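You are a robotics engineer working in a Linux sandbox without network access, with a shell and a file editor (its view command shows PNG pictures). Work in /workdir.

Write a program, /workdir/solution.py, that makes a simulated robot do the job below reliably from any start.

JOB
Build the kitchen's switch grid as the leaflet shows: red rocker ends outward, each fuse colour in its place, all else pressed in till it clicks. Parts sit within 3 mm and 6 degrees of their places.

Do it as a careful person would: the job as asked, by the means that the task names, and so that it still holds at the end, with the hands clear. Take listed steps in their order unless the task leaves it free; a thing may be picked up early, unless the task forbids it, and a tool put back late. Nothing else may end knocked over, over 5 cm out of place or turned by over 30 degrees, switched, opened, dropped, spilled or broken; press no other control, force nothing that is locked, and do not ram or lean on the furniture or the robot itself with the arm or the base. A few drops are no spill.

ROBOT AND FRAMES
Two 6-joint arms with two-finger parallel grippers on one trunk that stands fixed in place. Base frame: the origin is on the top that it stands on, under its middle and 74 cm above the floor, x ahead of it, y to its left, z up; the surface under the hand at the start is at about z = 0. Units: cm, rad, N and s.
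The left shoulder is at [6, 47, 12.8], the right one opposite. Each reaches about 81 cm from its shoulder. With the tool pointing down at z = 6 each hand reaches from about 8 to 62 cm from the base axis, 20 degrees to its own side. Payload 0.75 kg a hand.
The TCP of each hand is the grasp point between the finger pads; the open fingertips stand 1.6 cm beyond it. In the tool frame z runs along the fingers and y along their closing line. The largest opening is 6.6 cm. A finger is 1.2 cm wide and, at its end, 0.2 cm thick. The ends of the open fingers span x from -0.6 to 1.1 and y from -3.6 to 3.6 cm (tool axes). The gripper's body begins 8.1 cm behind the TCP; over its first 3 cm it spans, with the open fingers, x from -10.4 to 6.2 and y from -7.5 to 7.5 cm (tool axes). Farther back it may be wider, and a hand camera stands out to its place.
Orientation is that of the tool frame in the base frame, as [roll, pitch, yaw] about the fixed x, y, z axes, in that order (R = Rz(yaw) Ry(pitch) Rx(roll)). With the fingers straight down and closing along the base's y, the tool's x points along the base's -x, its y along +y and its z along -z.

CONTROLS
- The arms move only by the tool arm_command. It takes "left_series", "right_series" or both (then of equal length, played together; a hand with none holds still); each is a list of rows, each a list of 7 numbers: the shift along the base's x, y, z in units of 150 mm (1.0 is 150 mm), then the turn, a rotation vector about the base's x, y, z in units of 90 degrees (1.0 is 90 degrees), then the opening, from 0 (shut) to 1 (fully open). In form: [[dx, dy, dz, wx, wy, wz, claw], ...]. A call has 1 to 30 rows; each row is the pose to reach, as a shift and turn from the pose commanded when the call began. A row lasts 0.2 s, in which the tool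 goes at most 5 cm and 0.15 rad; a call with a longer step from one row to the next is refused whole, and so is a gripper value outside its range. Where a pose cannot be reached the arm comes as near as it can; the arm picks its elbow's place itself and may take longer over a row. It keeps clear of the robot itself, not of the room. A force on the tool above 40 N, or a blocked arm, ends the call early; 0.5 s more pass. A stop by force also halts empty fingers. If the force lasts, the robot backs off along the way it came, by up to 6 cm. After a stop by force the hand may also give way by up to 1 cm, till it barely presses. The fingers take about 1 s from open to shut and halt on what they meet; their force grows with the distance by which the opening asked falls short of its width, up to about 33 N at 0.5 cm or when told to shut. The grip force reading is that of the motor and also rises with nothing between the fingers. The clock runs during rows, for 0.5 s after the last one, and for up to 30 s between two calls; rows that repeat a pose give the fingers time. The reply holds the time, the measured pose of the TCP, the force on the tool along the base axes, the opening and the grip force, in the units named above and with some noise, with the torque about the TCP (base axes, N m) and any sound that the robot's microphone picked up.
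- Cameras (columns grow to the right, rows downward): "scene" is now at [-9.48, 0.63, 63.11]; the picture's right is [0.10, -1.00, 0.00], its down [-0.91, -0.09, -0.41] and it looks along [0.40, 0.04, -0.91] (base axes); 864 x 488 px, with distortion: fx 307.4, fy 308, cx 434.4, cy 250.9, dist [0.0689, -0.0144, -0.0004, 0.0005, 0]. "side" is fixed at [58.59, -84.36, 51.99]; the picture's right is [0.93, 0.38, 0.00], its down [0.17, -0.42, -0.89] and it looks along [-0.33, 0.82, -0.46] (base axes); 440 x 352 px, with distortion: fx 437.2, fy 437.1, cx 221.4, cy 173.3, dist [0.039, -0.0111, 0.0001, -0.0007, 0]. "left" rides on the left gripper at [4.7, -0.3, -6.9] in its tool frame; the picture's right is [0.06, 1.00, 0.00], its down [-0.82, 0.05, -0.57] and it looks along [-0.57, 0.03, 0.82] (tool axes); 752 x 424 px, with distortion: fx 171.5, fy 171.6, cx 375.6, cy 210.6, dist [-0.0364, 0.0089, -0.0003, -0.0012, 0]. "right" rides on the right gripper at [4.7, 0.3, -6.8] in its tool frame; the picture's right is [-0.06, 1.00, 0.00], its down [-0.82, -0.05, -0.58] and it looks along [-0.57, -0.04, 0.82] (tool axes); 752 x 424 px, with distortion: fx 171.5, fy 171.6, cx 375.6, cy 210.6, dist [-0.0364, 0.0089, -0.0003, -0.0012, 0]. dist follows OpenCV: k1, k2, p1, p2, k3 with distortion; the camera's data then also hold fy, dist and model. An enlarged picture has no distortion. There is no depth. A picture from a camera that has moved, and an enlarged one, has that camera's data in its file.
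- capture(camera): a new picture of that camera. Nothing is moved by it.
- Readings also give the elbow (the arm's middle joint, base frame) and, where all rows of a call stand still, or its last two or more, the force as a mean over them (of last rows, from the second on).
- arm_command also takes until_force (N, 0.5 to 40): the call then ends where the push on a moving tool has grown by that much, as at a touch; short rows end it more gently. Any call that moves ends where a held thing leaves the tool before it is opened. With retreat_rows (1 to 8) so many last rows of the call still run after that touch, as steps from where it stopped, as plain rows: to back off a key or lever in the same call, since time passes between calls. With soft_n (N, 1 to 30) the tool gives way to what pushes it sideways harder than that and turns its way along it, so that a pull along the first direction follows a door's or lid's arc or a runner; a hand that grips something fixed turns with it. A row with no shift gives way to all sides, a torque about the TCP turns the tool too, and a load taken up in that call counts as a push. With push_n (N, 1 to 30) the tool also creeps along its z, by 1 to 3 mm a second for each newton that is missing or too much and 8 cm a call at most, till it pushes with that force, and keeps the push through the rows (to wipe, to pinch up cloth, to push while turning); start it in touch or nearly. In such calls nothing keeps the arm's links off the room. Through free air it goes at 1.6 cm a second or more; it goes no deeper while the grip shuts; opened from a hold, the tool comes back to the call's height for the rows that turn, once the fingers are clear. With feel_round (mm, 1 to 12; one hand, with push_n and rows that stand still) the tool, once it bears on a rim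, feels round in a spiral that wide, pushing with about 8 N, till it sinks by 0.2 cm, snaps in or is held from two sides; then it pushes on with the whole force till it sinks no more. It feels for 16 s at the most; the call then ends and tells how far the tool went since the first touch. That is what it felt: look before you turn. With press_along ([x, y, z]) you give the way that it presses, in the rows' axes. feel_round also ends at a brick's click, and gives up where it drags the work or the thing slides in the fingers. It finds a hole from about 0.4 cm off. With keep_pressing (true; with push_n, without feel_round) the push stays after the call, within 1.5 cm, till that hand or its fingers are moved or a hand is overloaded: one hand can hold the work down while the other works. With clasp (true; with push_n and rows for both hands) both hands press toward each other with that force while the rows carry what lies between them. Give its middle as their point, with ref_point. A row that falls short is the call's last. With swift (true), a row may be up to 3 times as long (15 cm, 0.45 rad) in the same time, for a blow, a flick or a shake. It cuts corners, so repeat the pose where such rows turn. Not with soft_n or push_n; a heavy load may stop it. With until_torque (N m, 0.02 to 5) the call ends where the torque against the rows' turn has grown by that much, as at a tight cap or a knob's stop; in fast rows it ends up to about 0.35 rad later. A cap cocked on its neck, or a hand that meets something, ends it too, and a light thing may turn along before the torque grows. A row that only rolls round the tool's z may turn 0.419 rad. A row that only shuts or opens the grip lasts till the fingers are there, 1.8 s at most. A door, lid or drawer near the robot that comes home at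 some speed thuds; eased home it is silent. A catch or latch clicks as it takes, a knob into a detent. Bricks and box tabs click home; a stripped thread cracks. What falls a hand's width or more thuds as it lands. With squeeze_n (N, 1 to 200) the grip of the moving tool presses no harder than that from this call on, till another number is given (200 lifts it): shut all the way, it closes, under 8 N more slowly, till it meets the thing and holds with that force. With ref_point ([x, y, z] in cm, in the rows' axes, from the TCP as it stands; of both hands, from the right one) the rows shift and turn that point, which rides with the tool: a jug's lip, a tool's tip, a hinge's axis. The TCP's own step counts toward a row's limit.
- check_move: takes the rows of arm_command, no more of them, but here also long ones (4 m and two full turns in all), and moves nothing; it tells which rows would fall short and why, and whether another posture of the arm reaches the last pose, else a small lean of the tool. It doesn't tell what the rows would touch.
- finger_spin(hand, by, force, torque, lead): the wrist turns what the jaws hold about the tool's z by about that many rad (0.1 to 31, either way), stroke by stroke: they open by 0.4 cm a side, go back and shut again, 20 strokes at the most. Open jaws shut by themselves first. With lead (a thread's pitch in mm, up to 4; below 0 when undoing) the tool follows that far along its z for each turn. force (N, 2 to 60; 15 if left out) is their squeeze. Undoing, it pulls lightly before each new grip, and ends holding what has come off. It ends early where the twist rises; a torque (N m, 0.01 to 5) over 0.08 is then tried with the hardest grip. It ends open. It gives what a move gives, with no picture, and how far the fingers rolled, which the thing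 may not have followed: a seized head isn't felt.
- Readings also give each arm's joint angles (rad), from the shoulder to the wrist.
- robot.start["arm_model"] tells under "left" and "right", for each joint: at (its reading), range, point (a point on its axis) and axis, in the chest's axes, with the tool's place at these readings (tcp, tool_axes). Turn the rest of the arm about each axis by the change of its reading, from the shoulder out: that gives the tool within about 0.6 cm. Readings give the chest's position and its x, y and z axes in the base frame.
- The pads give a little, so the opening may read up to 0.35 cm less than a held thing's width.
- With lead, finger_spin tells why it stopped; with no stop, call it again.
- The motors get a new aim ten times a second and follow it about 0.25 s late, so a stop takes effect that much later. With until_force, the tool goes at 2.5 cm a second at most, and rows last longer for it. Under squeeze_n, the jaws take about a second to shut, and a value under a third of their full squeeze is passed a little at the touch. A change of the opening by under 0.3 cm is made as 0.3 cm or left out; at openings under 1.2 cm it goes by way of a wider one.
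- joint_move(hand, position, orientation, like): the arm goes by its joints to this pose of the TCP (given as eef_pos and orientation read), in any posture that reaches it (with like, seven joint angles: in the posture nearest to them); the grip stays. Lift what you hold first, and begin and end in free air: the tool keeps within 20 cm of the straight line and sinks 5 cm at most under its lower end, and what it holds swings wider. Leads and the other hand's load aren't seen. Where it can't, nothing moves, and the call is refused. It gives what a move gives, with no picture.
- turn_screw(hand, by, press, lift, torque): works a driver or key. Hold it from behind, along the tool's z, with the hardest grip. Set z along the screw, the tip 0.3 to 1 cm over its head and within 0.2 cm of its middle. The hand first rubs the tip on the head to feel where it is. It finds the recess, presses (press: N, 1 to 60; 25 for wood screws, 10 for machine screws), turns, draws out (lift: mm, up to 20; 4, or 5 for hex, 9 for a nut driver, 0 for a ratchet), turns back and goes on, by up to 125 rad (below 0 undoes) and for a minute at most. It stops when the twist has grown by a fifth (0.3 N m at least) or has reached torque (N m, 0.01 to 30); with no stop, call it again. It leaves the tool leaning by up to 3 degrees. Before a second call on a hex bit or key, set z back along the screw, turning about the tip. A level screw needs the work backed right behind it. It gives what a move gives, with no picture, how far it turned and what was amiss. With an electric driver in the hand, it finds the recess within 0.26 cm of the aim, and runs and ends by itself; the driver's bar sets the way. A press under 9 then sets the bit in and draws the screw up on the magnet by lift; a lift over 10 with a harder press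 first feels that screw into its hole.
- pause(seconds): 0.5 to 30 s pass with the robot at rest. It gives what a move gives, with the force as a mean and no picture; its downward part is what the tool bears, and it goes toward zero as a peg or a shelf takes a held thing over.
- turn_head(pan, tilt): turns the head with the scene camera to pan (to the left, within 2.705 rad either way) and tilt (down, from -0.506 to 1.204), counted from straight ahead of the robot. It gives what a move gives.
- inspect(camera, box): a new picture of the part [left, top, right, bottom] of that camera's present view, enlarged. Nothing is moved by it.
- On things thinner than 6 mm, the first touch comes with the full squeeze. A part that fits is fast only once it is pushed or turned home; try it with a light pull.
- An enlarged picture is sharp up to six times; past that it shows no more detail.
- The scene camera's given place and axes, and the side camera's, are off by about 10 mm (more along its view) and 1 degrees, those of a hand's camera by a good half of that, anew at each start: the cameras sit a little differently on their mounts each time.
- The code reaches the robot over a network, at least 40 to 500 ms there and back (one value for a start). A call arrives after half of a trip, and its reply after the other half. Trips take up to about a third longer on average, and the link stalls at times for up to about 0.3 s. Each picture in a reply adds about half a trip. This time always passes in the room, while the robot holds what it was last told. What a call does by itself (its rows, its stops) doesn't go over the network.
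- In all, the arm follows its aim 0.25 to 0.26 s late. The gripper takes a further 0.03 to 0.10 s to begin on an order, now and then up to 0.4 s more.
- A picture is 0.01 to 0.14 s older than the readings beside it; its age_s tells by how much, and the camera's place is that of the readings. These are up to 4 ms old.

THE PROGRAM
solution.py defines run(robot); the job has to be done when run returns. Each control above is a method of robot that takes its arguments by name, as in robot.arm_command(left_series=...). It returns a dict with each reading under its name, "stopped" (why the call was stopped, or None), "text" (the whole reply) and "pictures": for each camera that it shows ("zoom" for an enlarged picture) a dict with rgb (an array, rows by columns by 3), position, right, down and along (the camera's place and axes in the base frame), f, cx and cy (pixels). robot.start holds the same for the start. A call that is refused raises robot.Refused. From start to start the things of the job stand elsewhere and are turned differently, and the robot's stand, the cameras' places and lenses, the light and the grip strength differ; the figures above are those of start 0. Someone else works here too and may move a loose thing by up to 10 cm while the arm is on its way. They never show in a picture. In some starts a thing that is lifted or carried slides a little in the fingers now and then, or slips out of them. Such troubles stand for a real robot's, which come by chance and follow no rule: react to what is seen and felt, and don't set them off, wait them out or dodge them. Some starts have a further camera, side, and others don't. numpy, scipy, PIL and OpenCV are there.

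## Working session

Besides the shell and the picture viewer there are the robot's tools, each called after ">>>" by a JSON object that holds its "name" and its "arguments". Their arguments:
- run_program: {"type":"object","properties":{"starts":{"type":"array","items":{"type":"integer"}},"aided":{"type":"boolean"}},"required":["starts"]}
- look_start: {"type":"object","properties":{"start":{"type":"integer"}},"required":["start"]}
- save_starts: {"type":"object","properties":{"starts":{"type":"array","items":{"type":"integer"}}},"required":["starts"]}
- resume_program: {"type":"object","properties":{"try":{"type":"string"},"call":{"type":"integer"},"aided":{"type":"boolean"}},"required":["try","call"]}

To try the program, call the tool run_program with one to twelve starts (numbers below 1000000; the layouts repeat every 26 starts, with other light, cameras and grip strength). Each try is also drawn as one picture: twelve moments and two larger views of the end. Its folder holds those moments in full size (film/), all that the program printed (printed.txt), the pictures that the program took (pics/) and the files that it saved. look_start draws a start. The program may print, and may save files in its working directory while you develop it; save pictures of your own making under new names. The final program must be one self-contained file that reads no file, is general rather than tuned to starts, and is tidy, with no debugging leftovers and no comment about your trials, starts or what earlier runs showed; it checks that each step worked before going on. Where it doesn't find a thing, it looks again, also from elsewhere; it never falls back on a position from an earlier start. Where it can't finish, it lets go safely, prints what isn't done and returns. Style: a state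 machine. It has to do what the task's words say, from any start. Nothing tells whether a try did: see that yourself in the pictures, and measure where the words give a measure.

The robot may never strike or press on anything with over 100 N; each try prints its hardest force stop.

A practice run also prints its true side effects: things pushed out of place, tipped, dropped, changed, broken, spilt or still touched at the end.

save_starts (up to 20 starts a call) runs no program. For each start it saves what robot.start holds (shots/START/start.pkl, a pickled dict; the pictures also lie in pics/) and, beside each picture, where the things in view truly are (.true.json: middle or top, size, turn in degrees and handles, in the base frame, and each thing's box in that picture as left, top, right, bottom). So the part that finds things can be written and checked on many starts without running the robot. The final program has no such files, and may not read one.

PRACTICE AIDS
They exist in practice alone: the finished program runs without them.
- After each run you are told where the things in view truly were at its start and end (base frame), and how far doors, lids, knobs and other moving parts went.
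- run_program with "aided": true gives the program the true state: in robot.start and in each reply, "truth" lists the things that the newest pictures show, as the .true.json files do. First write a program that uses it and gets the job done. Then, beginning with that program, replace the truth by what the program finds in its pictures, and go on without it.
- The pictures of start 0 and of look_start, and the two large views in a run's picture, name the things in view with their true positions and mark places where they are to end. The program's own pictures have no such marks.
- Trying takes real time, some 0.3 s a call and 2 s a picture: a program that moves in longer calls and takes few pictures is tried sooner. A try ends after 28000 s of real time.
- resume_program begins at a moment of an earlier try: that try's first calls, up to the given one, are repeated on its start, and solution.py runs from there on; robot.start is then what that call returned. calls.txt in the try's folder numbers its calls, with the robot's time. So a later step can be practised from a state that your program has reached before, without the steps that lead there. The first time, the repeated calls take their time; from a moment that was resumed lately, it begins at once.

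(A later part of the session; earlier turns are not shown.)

```bash
cd /workdir && ls && wc -l src/*.py && ls dev runs
```

```text
dev
mont.py
pics
runs
shots
solution.py
src
start0
v
   191 src/a_geometry.py
   145 src/b_things.py
   195 src/c_vision.py
   258 src/d_search.py
    67 src/e_chain.py
   258 src/f_arm.py
   374 src/g_world.py
   315 src/h_plan.py
   502 src/i_job.py
  2305 total
dev:
__pycache__
an1.py
an2.py
an3.py
an4.py
an5.py
an6.py
b0.py
b1.py
b2.py
bench
bl.py
build.py
c1.py
cache
cal.pkl
dump.py
e1.py
exp1.py
f0.py
f1.py
f2.py
f3.py
fitlib.py
fr.pkl
full.py
g1.py
g2.py
g3.py
gr1.py
h1.py
h2.py
h3.py
head.txt
k1.py
k2.py
kin0.py
lib.py
lib0.py
m1.py
m2.py
m3.py
m4.py
m5.py
mock.py
mock.sh
mont.py
mv1.py
mv2.py
mv3.py
mv4.py
mv5.pkl
mv5.py
mv_011_start0.pkl
mv_011_start1.pkl
mv_011_start11.pkl
mv_011_start9.pkl
p1.py
p2.py
p3.py
p3.sh
p4.py
q1.py
q2.py
r1.py
r2.py
s1.py
s10.py
s11.py
s2.py
s3.py
s4.py
s5.py
s6.py
s7.py
s8.py
s8.sh
s9.py
sc.py
src011
src014
st1.py
sum.py
t1.py
t2.py
t3.py
tr.py
x_reach.py

runs:
003_start0
004_start1
005_start0
006_start1
006_start2
006_start3
006_start4
006_start5
006_start6
007_start10
007_start13
007_start7
007_start8
008_start0
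008_start7
009_start11
009_start9
010_start1
010_start9
011_start0
011_start1
011_start11
011_start9
012_start28
012_start29
012_start30
012_start31
012_start32
012_start33
012_start34
012_start36
012_start38
012_start39
012_start40
012_start41
013_start42
013_start43
013_start44
013_start45
013_start46
013_start47
013_start48
013_start49
013_start50
013_start51
014_start54
014_start58
014_start60
014_start64
015_start0
015_start1
015_start2
015_start3
```

```bash
cd /workdir && cat src/a_geometry.py src/b_things.py
```

```text
import collections
import contextlib
import functools
import itertools

import cv2
import numpy as np
from scipy.spatial.transform import Rotation

# ---------------------------------------------------------------- poses (4 x 4, cm)

EX, EY, EZ = np.eye(3)


def unit(v):
    return v / np.maximum(np.linalg.norm(v, axis=-1, keepdims=True), 1e-12)


def rot(vector):
    return cv2.Rodrigues(np.asarray(vector, float))[0]


def rotvec(R):
    return Rotation.from_matrix(R).as_rotvec()


def pose(position=(0, 0, 0), R=None):
    T = np.eye(4)
    T[:3, 3] = position
    if R is not None:
        T[:3, :3] = R
    return T


def turn(axis, angle):
    return pose(R=rot(axis * angle))


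def inv(T):
    return pose(-T[:3, :3].T @ T[:3, 3], T[:3, :3].T)


def apply(T, points):
    return np.asarray(points) @ T[:3, :3].T + T[:3, 3]


def shifted(T, shift):
    return pose(T[:3, 3] + shift, T[:3, :3])


def nudged(T, step):
    """T shifted by step[:3] and turned about its own origin by step[3:]."""
    return pose(T[:3, 3] + step[:3], rot(step[3:]) @ T[:3, :3])


def offset(A, B):
    """The step that nudges B to A."""
    return np.r_[A[:3, 3] - B[:3, 3], rotvec(A[:3, :3] @ B[:3, :3].T)]


def gap(A, B):
    """Distance and angle between two poses."""
    step = offset(A, B)
    return np.linalg.norm(step[:3]), np.linalg.norm(step[3:])


def heading(T):
    return np.arctan2(T[1, 0] - T[0, 1], T[0, 0] + T[1, 1])


def lean(T):
    return np.arccos(np.clip(T[2, 2], -1, 1))


def level(x, y, z, yaw=0.0):
    return pose((x, y, z), rot(EZ * yaw))


def raised(T, height):
    """One pose or many, shifted up."""
    return T + np.outer((0, 0, height, 0), (0, 0, 0, 1))


def backed(T, distance):
    """One pose or many, shifted back along the own z."""
    return T @ pose((0, 0, -distance))


# ---------------------------------------------------------------- shapes

class Solid:
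    """A convex body between two counter-clockwise rings of corners."""

    def __init__(self, low, high, colour):
        n = len(low)
        self.colour = colour
        self.corners = np.vstack([low, high]).astype(float)
        self.faces = [[i, (i + 1) % n, n + (i + 1) % n, n + i] for i in range(n)]
        self.faces += [list(range(n))[::-1], list(range(n, 2 * n))]
        rings = [self.corners[face] for face in self.faces]
        self.normals = unit(np.array([np.cross(r, np.roll(r, -1, 0)).sum(0) for r in rings]))
        self.offsets = (self.corners @ self.normals.T).max(0)
        self.edges = []
        for i in range(n):
            j = (i + 1) % n
            self.edges += [(i, j, i, n), (n + i, n + j, i, n + 1), (j, n + j, i, j)]

    def moved(self, T):
        low, high = np.split(apply(T, self.corners), 2)
        return Solid(low, high, self.colour)


def prism(outline, z0, z1, colour, top=None):
    low, high = np.array(outline, float), np.array(outline if top is None else top, float)
    return Solid(np.c_[low, np.full(len(low), z0)], np.c_[high, np.full(len(high), z1)], colour)


def rectangle(x0, x1, y0, y1):
    return [(x0, y0), (x1, y0), (x1, y1), (x0, y1)]


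def centred(width, length, x=0.0, y=0.0):
    return rectangle(x - width / 2, x + width / 2, y - length / 2, y + length / 2)


def circle(diameter, x=0.0, y=0.0, n=24):
    angles = np.arange(n) * 2 * np.pi / n
    return np.c_[x + diameter / 2 * np.cos(angles), y + diameter / 2 * np.sin(angles)]


def pierced(width, y0, y1, holes, z0, z1, colour):
    """Bars that make up a slab with rows of equal windows: holes is [(xs, y, width, length)]."""
    outlines, start = [], y0
    for xs, y, wide, long in holes:
        outlines.append(rectangle(-width / 2, width / 2, start, y - long / 2))
        sides = [-width / 2] + [x + s * wide / 2 for x in xs for s in (-1, 1)] + [width / 2]
        outlines += [rectangle(a, b, y - long / 2, y + long / 2) for a, b in zip(sides[::2], sides[1::2])]
        start = y + long / 2
    outlines.append(rectangle(-width / 2, width / 2, start, y1))
    return [prism(outline, z0, z1, colour) for outline in outlines]


class Shape:
    """A union of convex solids, with sample points along its edges."""

    def __init__(self, solids, spacing=0.25):
        self.solids, self.spacing = solids, spacing
        self.corners = np.vstack([s.corners for s in solids])
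        self.normals = np.vstack([s.normals for s in solids]).astype(np.float32)
        self.offsets = np.concatenate([s.offsets for s in solids]).astype(np.float32)
        self.first_face = np.cumsum([0] + [len(s.faces) for s in solids])[:-1]
        self.colours = np.array([s.colour for s in solids])
        self.solid_of = np.repeat(np.arange(len(solids)), [len(s.faces) for s in solids])
        self.low, self.high = self.corners.min(0), self.corners.max(0)
        self.middle = (self.low + self.high) / 2
        self.radius = np.linalg.norm(self.corners - self.middle, axis=1).max()

    def depths(self, points):
        """For each solid and point: about the distance between them, negative inside."""
        return np.maximum.reduceat(self.normals @ points.T.astype(np.float32) - self.offsets[:, None], self.first_face)

    def cast(self, eye, rays):
        """Where rays from the eye meet the shape: the length (inf for a miss) and the face."""
        room = (self.offsets - self.normals @ eye.astype(np.float32))[:, None]
        rate = self.normals @ rays.T.astype(np.float32) + np.float32(1e-12)
        cross = room / rate
        enter = np.where(rate < 0, cross, -np.inf)
        first = np.maximum.reduceat(enter, self.first_face)
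        last = np.minimum.reduceat(np.where(rate < 0, np.inf, cross), self.first_face)
        first[(first > last) | (first < 0)] = np.inf
        return first.min(0), np.where(self.solid_of[:, None] == first.argmin(0), enter, -np.inf).argmax(0)

    def edges(self):
        """Points, directions and both face normals; seams within one colour are left out."""
        rows = []
        for solid in self.solids:
            for a, b, f, g in solid.edges:
                line = solid.corners[b] - solid.corners[a]
                count = int(np.linalg.norm(line) / self.spacing + 0.7)
                points = solid.corners[a] + np.outer((np.arange(count) + 0.5) / max(count, 1), line)
                rest = np.r_[unit(line), solid.normals[f], solid.normals[g], solid.colour]
                rows.append(np.c_[points, np.tile(rest, (count, 1))])
        table = np.vstack(rows)
        points, along, n1, n2 = (table[:, k:k + 3] for k in (0, 3, 6, 9))
        same = self.colours[:, None] == table[:, 12]
        keep = ~(self.depths(points + 0.01 * unit(n1 + n2)) < 0).any(0)
        for a, b in ((n1, n2), (n2, n1)):
            beyond = 0.02 * unit(a - b * (a * b).sum(1, keepdims=True)) - 0.004 * b
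            keep &= ~((self.depths(points + beyond) < 0) & same).any(0)
        return [column[keep] for column in (points, along, n1, n2)]


# ---------------------------------------------------------------- the things of the job (cm)

MAT, WOOD, WHITE, GREY, SILVER, SLATE, BLACK, RED, BROWN, GOLD, HOLE, METAL, FINGER, UNKNOWN = range(14)

COLUMNS = (-4.2, -1.4, 1.4, 4.2)     # x of the four ways in the housing's frame; the key corner is at +x, +y
ROW = 3.1                            # y of the switch row; the fuse row lies opposite
HOLES = (-3.4, 3.4)
FLOOR, FRAME_TOP, RIM = 1.9, 6.3, 6.7
BEZEL_TOP = 1.18                     # over the underside of a module's flange
BOARD_TOP = 1.2


def housing_shape():
    inside = 14.1
    solids = [prism(centred(18, 18), 0, 1.6, WOOD), prism(centred(inside, inside), 1.6, FLOOR, WHITE)]
    solids += pierced(14.6, -7.3, 7.3, [([0], 0, inside, inside)], 1.6, RIM, WHITE)
    solids += [prism(centred(1.4, 1.4, x, y), FLOOR, 5.5, WHITE) for x in (-6.35, 6.35) for y in (-6.35, 6.35)]
    solids += [prism(circle(1.96, x), FLOOR - 0.01, FLOOR + 0.005, HOLE) for x in HOLES]
    solids.append(prism([(7.05, 5.95), (7.05, 7.05), (5.95, 7.05)], 5.5, 6.3, GOLD))
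    return Shape(solids, 0.4)


def frame_shape():
    solids = pierced(13.9, -6.95, 6.95, [(COLUMNS, y, 2.3, 4.1) for y in (-ROW, ROW)], -0.8, 0, SLATE)
    solids[-1] = prism([(-6.95, 5.15), (6.95, 5.15), (6.95, 5.9), (5.9, 6.95), (-6.95, 6.95)], -0.8, 0, SLATE)
    stripe = prism([(6.6, 5.5), (6.75, 5.7), (5.7, 6.75), (5.5, 6.6)], 0, 0.01, GOLD)
    return Shape(solids + [stripe], 0.4)


def plate_shape():
    windows = [(COLUMNS, -ROW, 2.24, 2.7), (COLUMNS, ROW, 2.24, 3.52)]
    return Shape(pierced(14.8, -7.4, 7.4, windows, -0.55, 0, SILVER), 0.4)


def module_solids():
    solids = [prism(centred(1.9, 3.7), -2.4, -2.17, GREY, centred(2.2, 4.0)), prism(centred(2.2, 4.0), -2.17, 0, GREY),
              prism(centred(2.5, 4.6), 0, 0.25, WHITE)]
    for side, y in itertools.product((-1, 1), (-1.01, 1.01)):
        place = pose((1.1 * side, y, -1.725), rot(EY * side * np.pi / 2))
        solids.append(prism(circle(0.52, n=8), 0, 0.01, GOLD).moved(place))
    return solids


def switch_shape():
    rocker = pose((0, 0, 1.407), rot(EX * 0.126))
    ends = [prism(rectangle(-0.75, 0.75, a, b), -0.4, 0, colour).moved(rocker)
            for a, b, colour in ((-1.135, 0.416, WHITE), (0.416, 1.135, RED))]
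    return Shape(module_solids() + [prism(centred(2.1, 3.4), 0.25, BEZEL_TOP, WHITE)] + ends, 0.2)


def holder_shape():
    bezel = pierced(2.1, -1.275, 1.275, [([0], 0, 1.15, 1.7)], 0.25, BEZEL_TOP, WHITE)
    return Shape(module_solids() + bezel + [prism(centred(1.15, 1.7), 0.25, 0.5, HOLE)], 0.2)


def carrier_shape(colour):
    sideways = pose(R=np.array([EY, EZ, EX]).T)
    stem = [bar.moved(sideways) for bar in pierced(1.6, -2.45, 0, [([0], -1.2, 0.8, 2.15)], -0.525, 0.525, colour)]
    return Shape(stem + [prism(centred(0.65, 1.2), -2.7, -2.45, colour, centred(1.05, 1.6)),
                         prism(centred(1.4, 2.0), 0, 0.9, colour), prism(circle(0.5, n=6), -2.2, -0.2, METAL)], 0.15)


def grommet_shape():
    return Shape([prism(circle(1.5), -0.6, -0.35, BLACK, circle(1.9)), prism(circle(1.9), -0.35, 0, BLACK),
                  prism(circle(2.6), 0, 0.8, BLACK), prism(circle(2.6), 0.8, 0.9, BLACK, circle(2.4))], 0.3)


def switch_board_shape():
    return Shape([prism(centred(23, 28), 0, BOARD_TOP, WOOD)], 0.5)


def fuse_board_shape():
    rack = pierced(20, -12.6, -9.8, [((-8.1, -2.7, 2.7, 8.1), -11.2, 1.16, 1.75)], BOARD_TOP, 2.4, WOOD)
    return Shape([prism(centred(23, 28), 0, BOARD_TOP, WOOD)] + rack, 0.5)


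@functools.lru_cache(maxsize=64)
def fingers_shape(opening):
    """Two wedges in the tip frame: the tool's frame, moved to the middle between the finger ends."""
    solids = []
    for side in (-1, 1):
        root, tip = (rectangle(x0, x1, *sorted(side * (opening / 2 + y) for y in ys))
                     for x0, x1, *ys in ((-2.58, 1.57, 0.6, 2.81), (-0.5, 0.5, -0.01, 0.16)))
        solids.append(prism(root, -5.6, 0, FINGER, tip))
    return Shape(solids, 0.1)


FUSES = {'red fuse': RED, 'brown fuse': BROWN, 'black fuse': BLACK}
SHAPES = {'housing': housing_shape(), 'frame': frame_shape(), 'plate': plate_shape(), 'grommet': grommet_shape(),
          'switch board': switch_board_shape(), 'fuse board': fuse_board_shape(), 'switch': switch_shape(),
          'holder': holder_shape(), **{kind: carrier_shape(colour) for kind, colour in FUSES.items()}}
ARM_BASE = Shape([prism(circle(23), 0, 6, FINGER), prism(circle(19.5), 6, 18, FINGER)])
MAST = Shape([prism(circle(9, 3), 0, 9, FINGER), prism(circle(7, 1), 9, 40, FINGER)])
STAND = Shape([prism(centred(12.5, 12.5), 0, 2.1, WOOD)])    # the rails under the frame and the plate
HALF_TURN = turn(EZ, np.pi)


class Thing:
    """Something on the table: its kind and its pose.

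    sure tells whether a close look has shown the kind, measured whether one from above has shown the pose."""

    def __init__(self, kind, T, sure=False):
        self.kind, self.T, self.sure, self.measured = kind, T, sure, False

    @property
    def shape(self):
        return SHAPES[self.kind]

    @property
    def middle(self):
        return apply(self.T, self.shape.middle)

    def __iter__(self):
        return iter((self.shape, self.T))


class Seat:
    """Where a part belongs in the housing's frame.

    depth is how far the part travels once it has entered, play how high it may stand before it is pressed home,
    and stages are the heights at which it is lined up on its way down."""

    def __init__(self, kind, position, depth, play, stages, ways=1):
        self.kind, self.depth, self.play, self.stages = kind, depth, play, (*stages, depth + 0.35)
        self.poses = np.array([level(*position, 2 * np.pi * k / ways) for k in range(ways)])
        self.filled = False

    def nearest(self, housing, T):
        """Of the poses that the part may have in this seat, the one that is turned most like T."""
        candidates = housing @ self.poses
        return candidates[(candidates[:, :3, :3] * T[:3, :3]).sum((1, 2)).argmax()]


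def leaflet():
    """The steps of the job, each a list of seats."""
    fuses = ('brown fuse', 'red fuse', 'brown fuse', 'black fuse')
    return [[Seat('grommet', (x, 0, FLOOR), 0.6, 0.35, (6.2,), 24) for x in HOLES],
            [Seat('frame', (0, 0, FRAME_TOP), 1.2, 0.45, (3.4,))],
            [Seat('switch', (x, ROW, FRAME_TOP), 2.4, 0.9, (4.4,)) for x in COLUMNS],
            [Seat('holder', (x, -ROW, FRAME_TOP), 2.4, 0.9, (4.4,), 2) for x in COLUMNS],
            [Seat(kind, (x, -ROW, FRAME_TOP + BEZEL_TOP), 2.7, 0.45, (4.4,), 2) for kind, x in zip(fuses, COLUMNS)],
            [Seat('plate', (0, 0, RIM + 0.55), 0.78, 0.6, (3.9, 2.3))]]
```

```bash
cd /workdir && cat src/h_plan.py
```

```text
# ---------------------------------------------------------------- planning

DOWN = np.diag([-1.0, 1.0, -1.0])
HOVER = 2.8     # how far behind a grip the hand stops to look
OVERSHOOT = 0.12    # how much deeper than they are aimed the fingers tend to land
EASY = 3.0      # for a plan that costs less, no better one is sought


def pointing_down(x, y, z, yaw=0.0, slant=0.0):
    return pose((x, y, z), rot(EZ * yaw) @ rot(EY * slant) @ DOWN)


class Grip:
    """The pose of the finger tips in a part's frame; seats tells whether the part can be put in like this."""

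    def __init__(self, T, width, room, cost, seats, rough=False):
        self.T, self.width, self.opening = T, width, round(min(width + room, 6.6), 2)
        self.cost, self.seats, self.rough = cost, seats, rough

    def changed(self, T, seats):
        return Grip(T, self.width, self.opening - self.width, 0, self.seats and seats)


def fan(middle, line, width, room, widest, cost=0.0, depths=()):
    """Grips about one closing line: the y axis turned by a rotation vector. Without depths the tips stay over the middle, and the grips can seat the part."""
    grips = []
    for slant, flip in itertools.product(np.radians(np.arange(-widest, widest + 1, 7)), (0, np.pi)):
        R = rot(line) @ rot(EY * slant) @ DOWN @ rot(EZ * flip)
        if not depths:
            grips.append(Grip(pose(middle + R[:, 2] * (0.3, 0.3, 0) + EZ * 0.5 * abs(np.sin(slant)), R),
                              width, room, cost + 5 * slant ** 2 + 1.2 * abs(slant), True))
        grips += [Grip(pose(middle + depth * R[:, 2], R), width, room, cost + 2 * (depths[0] - depth), False) for depth in depths]
    return grips


@functools.lru_cache(maxsize=None)
def grips_for(kind):
    along, across, upright = 0 * EZ, EZ * np.pi / 2, EX * np.pi / 2
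    if kind in ('switch', 'holder'):
        bezel, height = (3.4, 3.8) if kind == 'switch' else (2.55, 3.58)
        return (fan((0, 0, 0.56), along, bezel, min(1.3, 4.4 - bezel), 35) + fan((0, 0, 0.12), along, 4.6, 1.3, 140, 0, (0.75, 0.4))
                + fan((0, 0, 0.75), along, bezel, 1.2, 63, 0.6, (0.25,)) + fan((0, 0, 0.12), across, 2.5, 1.3, 140, 0.5, (0.75,))
                + fan((0, 0, height / 2 - 2.4), upright, height, 1.3, 182, 0.5, (0.6, 0.2)))
    if kind in FUSES:
        return (fan((0, 0, 0.17), along, 2.0, 1.2, 35) + fan((0, 0, 0.17), across, 1.4, 1.1, 21, 0.4)
                + fan((0, 0, 0.45), along, 2.0, 1.2, 140, 0, (0.45, 0.3, 0.15)) + fan((0, 0, 0.45), across, 1.4, 1.2, 140, 0.3, (0.55, 0.3))
                + fan((0, 0, -0.9), upright, 3.6, 1.2, 182, 0.8, (0.35,)))
    if kind == 'grommet':
        lines = np.outer(np.arange(8) * np.pi / 8, EZ)
        return ([grip for line in lines for grip in fan((0, 0, 0.3), line, 2.6, 1.2, 14) + fan((0, 0, 0.45), line, 2.6, 1.2, 182, 0, (0.5, 0.25, 0.05))]
                + fan((0, 0, 0.15), upright, 1.5, 1.3, 182, 0.5, (0.5,)))
    if kind == 'frame':
        places = [((x, 0), along, 2.1) for x in COLUMNS]
        places += [((x, y), across, 3.3) for x in COLUMNS[1:3] for y in (-4.0, -2.2, 2.2, 4.0)]
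        return [grip for place, line, width in places for grip in fan((*place, -0.72), line, width, 1.3, 28, 0.15 * np.hypot(*place))]
    places = [((x, 2.3), across, 3.36) for x in COLUMNS[1:3]] + [((x, 2.3), across, 2.08) for x in (-6.36, 6.36)]
    places += [((x, 6.13), along, 2.54) for x in COLUMNS]
    return [grip for place, line, width in places for grip in fan((*place, -0.4), line, width, 1.2, 28, 0.15 * np.hypot(*place))]


def pinches(part):
    """Rough grips from about above, good only for taking a part out of a tight place."""
    corners, grips = apply(part.T, part.shape.corners), []
    lines = [np.arctan2(axis[1], axis[0]) for axis in part.T[:3, :3].T if abs(axis[2]) < 0.6]
    for line, askew, slant, roll, flip, depth in itertools.product(
            lines, (-0.25, 0, 0.25), (-0.6, -0.3, 0, 0.3, 0.6), (-0.25, 0, 0.25), (0, np.pi), (0.45, 0.1, -0.25)):
        R = rot(EZ * (line + askew - np.pi / 2)) @ rot(EY * slant) @ rot(EX * roll) @ DOWN @ rot(EZ * flip)
        span = (corners - part.middle) @ R[:, 1]
        T = pose(part.middle + R @ (0, (span.max() + span.min()) / 2, depth), R)
        cost = 3 * (abs(askew) + abs(roll) + 0.45 - depth) + abs(slant)
        grips.append(Grip(inv(part.T) @ T, round(np.ptp(span), 1), 0.8, cost, False, rough=True))
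    return grips


@functools.lru_cache(maxsize=None)
def finger_points(opening):
    points = []
    for side, back in itertools.product((-1, 1), (0, 0.35, 0.7, 1.2, 1.8, 2.6, 3.8, 5.2, 6.6)):
        xs = np.linspace(-0.5 - 0.372 * back, 0.5 + 0.19 * back + 0.5 * (back > 6), 3)
        points += [(x, side * (opening / 2 + y), -back) for x in xs for y in (0.107 * back, min(0.17 + 0.473 * back, 2.9))]
    return np.array(points)


# Points on the gripper's rail, its two cameras and the wrist, in the tip frame.
BODY = np.array([(x, y, -back) for x, backs, width in (
    (2.5, (9.2, 12.5), 7.7), (-2.5, (9.2, 12.5), 7.7), (4.9, (8.5,), 1), (6.0, (9.8,), 1), (-4.2, (9.8,), 2.4), (-7.3, (11.5,), 2.4),
    (-10.7, (10.6,), 2.4), (-11.6, (14.5,), 2.4), (4, (15, 18, 22), 3.5), (-4, (18, 22), 3.5))
    for back in backs for y in np.linspace(-width, width, 2 + int(width / 1.6))])
BARE = Relief([])


def headroom(relief, tips, points, margin):
    """For each tip pose: the least height of some points of the hand over what lies within a margin of them."""
    placed = points @ np.swapaxes(tips[..., :3, :3], -1, -2) + tips[..., None, :3, 3]
    return (placed[..., 2] - relief.at(placed, margin)).min(-1)


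def steepness(tips, distance=HOVER):
    """The sine of the angle from which the hand's camera sees a point that lies this far ahead of the tips."""
    return tips[..., 2, :3] @ unit(np.array([4.35, 0, -8.5 - distance]))


def awkwardness(arm, relief, tips, opening, lift, daring=0.0):
    """A cost for each tip pose: infinite where the hand cannot be there or that much higher."""
    cost = np.full(len(tips), np.inf)
    k = np.flatnonzero(arm.can_reach(tips) & arm.can_reach(raised(tips, lift)) & (tips[:, 2, 2] < -0.42))
    k = k[headroom(relief, tips[k], BODY, 1.5 - daring) > 0.9 - daring]
    k = k[headroom(relief, tips[k], finger_points(opening), 0.125 - daring / 4) > 0.02 - daring / 4]
    good = tips[k]
    cost[k] = (0.8 * (headroom(relief, good, finger_points(opening), 0.5) < 0)
               + 0.6 * np.clip(2.5 - headroom(relief, good, BODY, 2.0), 0, 2)
               + 0.4 * ~arm.can_reach(raised(good, lift), 0.08) + 0.3 * ~arm.can_reach(raised(good, lift), 0.2)
               + 0.03 * arm.calibration.rough_angles(good)[:, 5] ** 2 + 0.5 * (1 + good[:, 2, 2]) + np.abs(good[:, 2, 1]))
    return cost


class Plan:
    """An arm takes a part with a grip, and brings it to a seat or else sets it down; goal is the part's pose there."""

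    def __init__(self, cost, arm, part, grip, goal, seat=None):
        self.cost, self.arm, self.part, self.grip, self.goal, self.seat = cost, arm, part, grip, goal, seat


def cheapest(plans):
    return min(filter(None, plans), key=lambda plan: plan.cost, default=None)


class Planner:
    """Finds the easiest way to get a part into a seat, or nearer to that; daring narrows the margins."""

    def __init__(self, world, arms, part, daring=0.0):
        self.world, self.arms, self.part, self.daring = world, arms, part, daring
        self.relief = world.relief(part)
        self.seatings = sorted((way for arm in arms for way in self.ways_in(arm, grips_for(part.kind))), key=lambda plan: plan.cost)

    def burden(self, arm, tips, opening, lift):
        return awkwardness(arm, self.relief, tips, opening, lift, self.daring) + self.world.shunned(tips)

    def costs(self, arm, grips, T, picking):
        """The cost of each grip on the part at this pose, as it is taken there or let go."""
        cost = np.zeros(len(grips))
        for opening in {grip.opening for grip in grips}:
            k = [k for k, grip in enumerate(grips) if grip.opening == opening]
            tips = T @ np.array([grips[j].T for j in k])
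            cost[k] = self.burden(arm, tips, opening if picking else grips[k[0]].width + 0.5, 4.0)
            if picking:
                hovers = backed(tips, HOVER)
                clear = (arm.can_reach(hovers, -0.03) & (headroom(self.relief, hovers, BODY, 1.0) > 0.5)
                         & (headroom(self.relief, hovers, finger_points(opening), 0.5 - self.daring / 2) > 0.3)
                         & (headroom(self.relief, backed(tips, HOVER / 2), finger_points(opening), 0) > 0))
                cost[k] += np.where(clear, 2.5 * np.maximum(STEEP + 0.1 - steepness(tips), 0), np.inf)
        return cost

    def pickings(self, grips, hovering):
        """The cost of each pair of arm and grip that can take the part where it is."""
        costs = {(arm, grip): cost for arm in self.arms
                 for grip, cost in zip(grips, self.costs(arm, grips, self.part.T, True)) if cost < np.inf}
        for arm, grip in costs if hovering else ():
            costs[arm, grip] += 0 if arm is hovering and hovers_at(arm, self.part.T @ grip.T) else 1
        return costs

    def ways_in(self, arm, grips):
        grips, ways = [grip for grip in grips if grip.seats], []
        for seat in self.world.seats(False):
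            short = seat.depth + 0.3 if seat.kind == 'plate' else 0.05
            for T in self.world.housing.T @ seat.poses if seat.kind == self.part.kind else ():
                costs = zip(grips, self.costs(arm, grips, raised(T, short), False))
                ways += [Plan(cost + grip.cost, arm, self.part, grip, T, seat) for grip, cost in costs if cost < np.inf]
        return ways

    def direct(self, pickings, seatings):
        due = self.world.open_seats()
        return cheapest(Plan(way.cost + pickings[way.arm, way.grip], way.arm, self.part, way.grip, way.goal, way.seat)
                        for way in seatings if (way.arm, way.grip) in pickings and way.seat in due)

    def spots(self):
        """Level, roomy places on the table, with a cost for each."""
        points = np.array(list(itertools.product(np.arange(11, 46, 2.0), np.arange(-42, 43, 2.0), [0.0])))
        points[:, 2] = self.relief.at(points)
        room = 2.8 if family_of(self.part.kind) == 'module' else 2.0
        flat = (self.relief.at(points, room) - self.relief.at(points, -room) < 0.05) & (points[:, 2] < BOARD_TOP + 0.05)
        flat &= (self.relief.at(points, room + 1.0) < points[:, 2] + 1.3) & (Relief([], self.world.barred).at(points, 4) == 0)
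        points = points[flat]
        crowded = sum(self.relief.at(points, room + more) > points[:, 2] + 1.3 for more in (3, 6))
        return points, 0.4 * crowded + 0.01 * np.linalg.norm(points - self.part.middle, axis=1)

    def stance(self, R):
        """The part's pose on a level top at the origin."""
        return pose((0, 0, -(self.part.shape.corners @ R[2]).min()), R)

    def strain(self, R, grips):
        """A cost for each grip on the part in a stance: infinite where the hand would meet the table."""
        tips = self.stance(R) @ np.array([grip.T for grip in grips]).reshape(-1, 4, 4)
        fingers = [headroom(BARE, tip, finger_points(grip.opening), 0) for tip, grip in zip(tips, grips)]
        clear = (np.abs(tips[:, 2, 1]) < 0.4) & (headroom(BARE, tips, BODY, 0) > 0.95 - self.daring) & (np.array(fingers) > 0.05)
        return np.where(clear, 0.5 * (1 + tips[:, 2, 2]) + 2 * np.abs(tips[:, 2, 1]), np.inf)

    def setting_down(self, pickings, turns, penalty):
        """The easiest way to put the part elsewhere in one of some stances, such that the work can go on from there."""
        options = sorted(((grip.cost + grip.seats + cost + strain, k, arm, grip) for k, R in enumerate(turns)
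                          for ((arm, grip), cost), strain in zip(pickings.items(), self.strain(R, [grip for _, grip in pickings]))
                          if strain < np.inf), key=lambda option: option[0])
        places, best = functools.lru_cache(lambda k: self.places(turns[k])), None
        for cost, k, arm, grip in options[:24]:
            if best is None or penalty + cost + places(k)[1].min(initial=np.inf) < best.cost:
                goals, later = places(k)
                total = penalty + cost + later + self.burden(arm, goals @ grip.T, grip.opening, 5.0)
                if total.min(initial=np.inf) < (np.inf if best is None else best.cost):
                    best = Plan(total.min(), arm, self.part, grip, goals[total.argmin()])
        return best

    def places(self, R):
        """Poses of the part in a stance on the table, and the cost of going on from each."""
        points, spot_cost = self.spots()
        goals = poses(points[:, None], spin(2, np.arange(18) * np.pi / 9)).reshape(-1, 4, 4) @ self.stance(R)
        later = [cost + self.burden(arm, goals @ grip.T, grip.opening, 5.0) for cost, arm, grip in self.sequels(R)]
        cost = np.repeat(spot_cost, 18) + np.min(later, 0, initial=np.inf)
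        return goals[cost < np.inf], cost[cost < np.inf]

    def sequels(self, R):
        """A few ways to take the part from a stance and seat it or turn it further up, as (cost, arm, grip)."""
        if R[2, 2] > 0.99:
            costs = {(way.arm, way.grip): way.cost for way in self.seatings[::-1]}
            return sorted(((cost, *pair) for pair, cost in costs.items()), key=lambda way: way[0])[:6]
        grips = grips_for(self.part.kind)
        costs = self.strain(R, grips) + np.min([self.strain(S, grips) for S in self.righted(R)[:2]], 0) + [grip.cost for grip in grips]
        return [(costs[k] + way.cost, arm, grips[k]) for way in self.seatings[:1] for k in np.argsort(costs)[:2] for arm in self.arms]

    def righted(self, R):
        """The stances that come next on the way to standing upright."""
        spins = (0, 8, *range(1, 8), *range(9, 16)) if self.part.kind == 'grommet' else (0, 8)
        return [np.eye(3)] if R[2, 2] > -0.15 else [rot(EY * np.pi / 2) @ rot(EZ * k * np.pi / 8) for k in spins]

    def detour(self, pickings, plan):
        """Where that is easier than the plan, stands the part up, lays it on its side or only takes it out into the open."""
        T = self.part.T
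        for turns, penalty in (([np.eye(3)], 2), (self.righted(T), 6), ([toppled(self.part.kind, T)], 9)):
            if not plan or plan.cost > penalty + 1:
                plan = cheapest([plan, self.setting_down(pickings, turns, penalty)])
        return plan

    def best(self, hovering=None):
        """hovering is the arm that is over the part already, if one is."""
        pickings = self.pickings(grips_for(self.part.kind), hovering)
        plan = self.direct(pickings, self.seatings)
        if self.part.kind in World.LARGE:
            return plan
        plan = self.detour(pickings, plan)
        if not plan or plan.cost > 13:
            pinchings = self.pickings(pinches(self.part), hovering)
            plan = cheapest([plan, self.setting_down(pinchings, [toppled(self.part.kind, self.part.T)], 11)])
        return plan

    def onward(self, arm, grip):
        """The way on for the part, which the arm holds like this."""
        pickings = {(arm, grip): 0.0}
        plan = self.direct(pickings, self.ways_in(arm, [grip]))
        return plan if plan or self.part.kind in World.LARGE else self.detour(pickings, None)


def hovers_at(arm, goal):
    distance, angle = gap(arm.tip, backed(goal, HOVER))
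    return distance < 1.6 and angle < 0.3


def easiest(arms, relief, point, distance, yaws, opening):
    """An arm and a pose of its tips that points at a point from this distance and from about above; the first yaws are liked best."""
    turns = np.array([rot(EZ * yaw) @ rot(EY * slant) @ DOWN for yaw in yaws for slant in (0, -0.2, 0.2, -0.4, 0.4, -0.6, 0.6)])
    tips = backed(poses(point, turns), distance)
    liking = 2 * np.abs(tips[:, 2, 0]) + 8 * np.maximum(STEEP + 0.15 - steepness(tips, distance), 0) + 0.02 * np.arange(len(tips))
    costs = np.array([awkwardness(arm, relief, raised(tips, 0.9), opening, 2.0, 0.5) + liking for arm in arms])
    if costs.min() == np.inf:
        return None, None
    row, column = np.unravel_index(costs.argmin(), costs.shape)
    return arms[row], tips[column]


def hand_points(arm):
    """Points on the hand and on what it holds."""
    held = [] if arm.held is None else [apply(arm.held.T, arm.held.shape.edges[0][::5])]
    return np.vstack([finger_points(round(arm.width, 1))[::2], BODY, *held])


def beside(arm, relief, T):
    """A pose of the tips to one side of this one, from which the camera sees past a large thing in the hand."""
    shifts = [(*(T[:2, :2] @ rot(EZ * angle)[:2, 1] * 11), 0.6) for angle in (0, np.pi, 0.6, -0.6, np.pi + 0.6, np.pi - 0.6)]
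    tips = poses(T[:3, 3] + shifts, T[:3, :3])
    return tips[np.argmax(2 * (headroom(relief, tips, hand_points(arm), 2.5) > 1) + 2 * arm.can_reach(tips) + arm.can_reach(tips, 0.1))]


def climb(arm, T, height):
    """Tip poses that lead up from a pose to a height: straight up, and aside only where the joints demand it."""
    if height < T[2, 3] + 0.3:
        return []
    steps = np.array([raised(T, rise) for rise in np.linspace(0.3, height - T[2, 3], 30)])
    straight = list(steps[np.logical_and.accumulate(arm.can_reach(steps, -0.04))][-1:])
    if straight and straight[0][2, 3] > height - 0.01:
        return straight
    outward = unit((T[:3, 3] - arm.chain.shoulder) * (1, 1, 0))
    options = poses(steps[-1, :3, 3] + np.outer(sorted(np.arange(-12, 12.1, 0.5), key=abs), outward), T[:3, :3])
    return straight + list(options[arm.can_reach(options, -0.03)][:1])


def way_to(arm, relief, goal):
    """Tip poses that lead from where the arm is to the goal, high enough over everything."""
    start, points = arm.tip, hand_points(arm)
    for margin, detour, height in itertools.product((1.5, 0.5), ([], [pointing_down(27, 22 * arm.side, 22)]), range(4, 23, 2)):
        up, down = [start, *climb(arm, start, height)], [goal, *climb(arm, goal, height)]
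        q = arm.calibration.rough_angles(np.array([up[-1], *detour, down[-1]]))
        tips = np.array([arm.calibration.tip(angles) for a, b in zip(q, q[1:]) for angles in np.linspace(a, b, 30)])
        if headroom(relief, tips, points, margin).min() > 1.7:
            return [*up[1:], *detour, *down[::-1]]
    return [*climb(arm, start, 16), *climb(arm, goal, 16)[::-1], goal]
```

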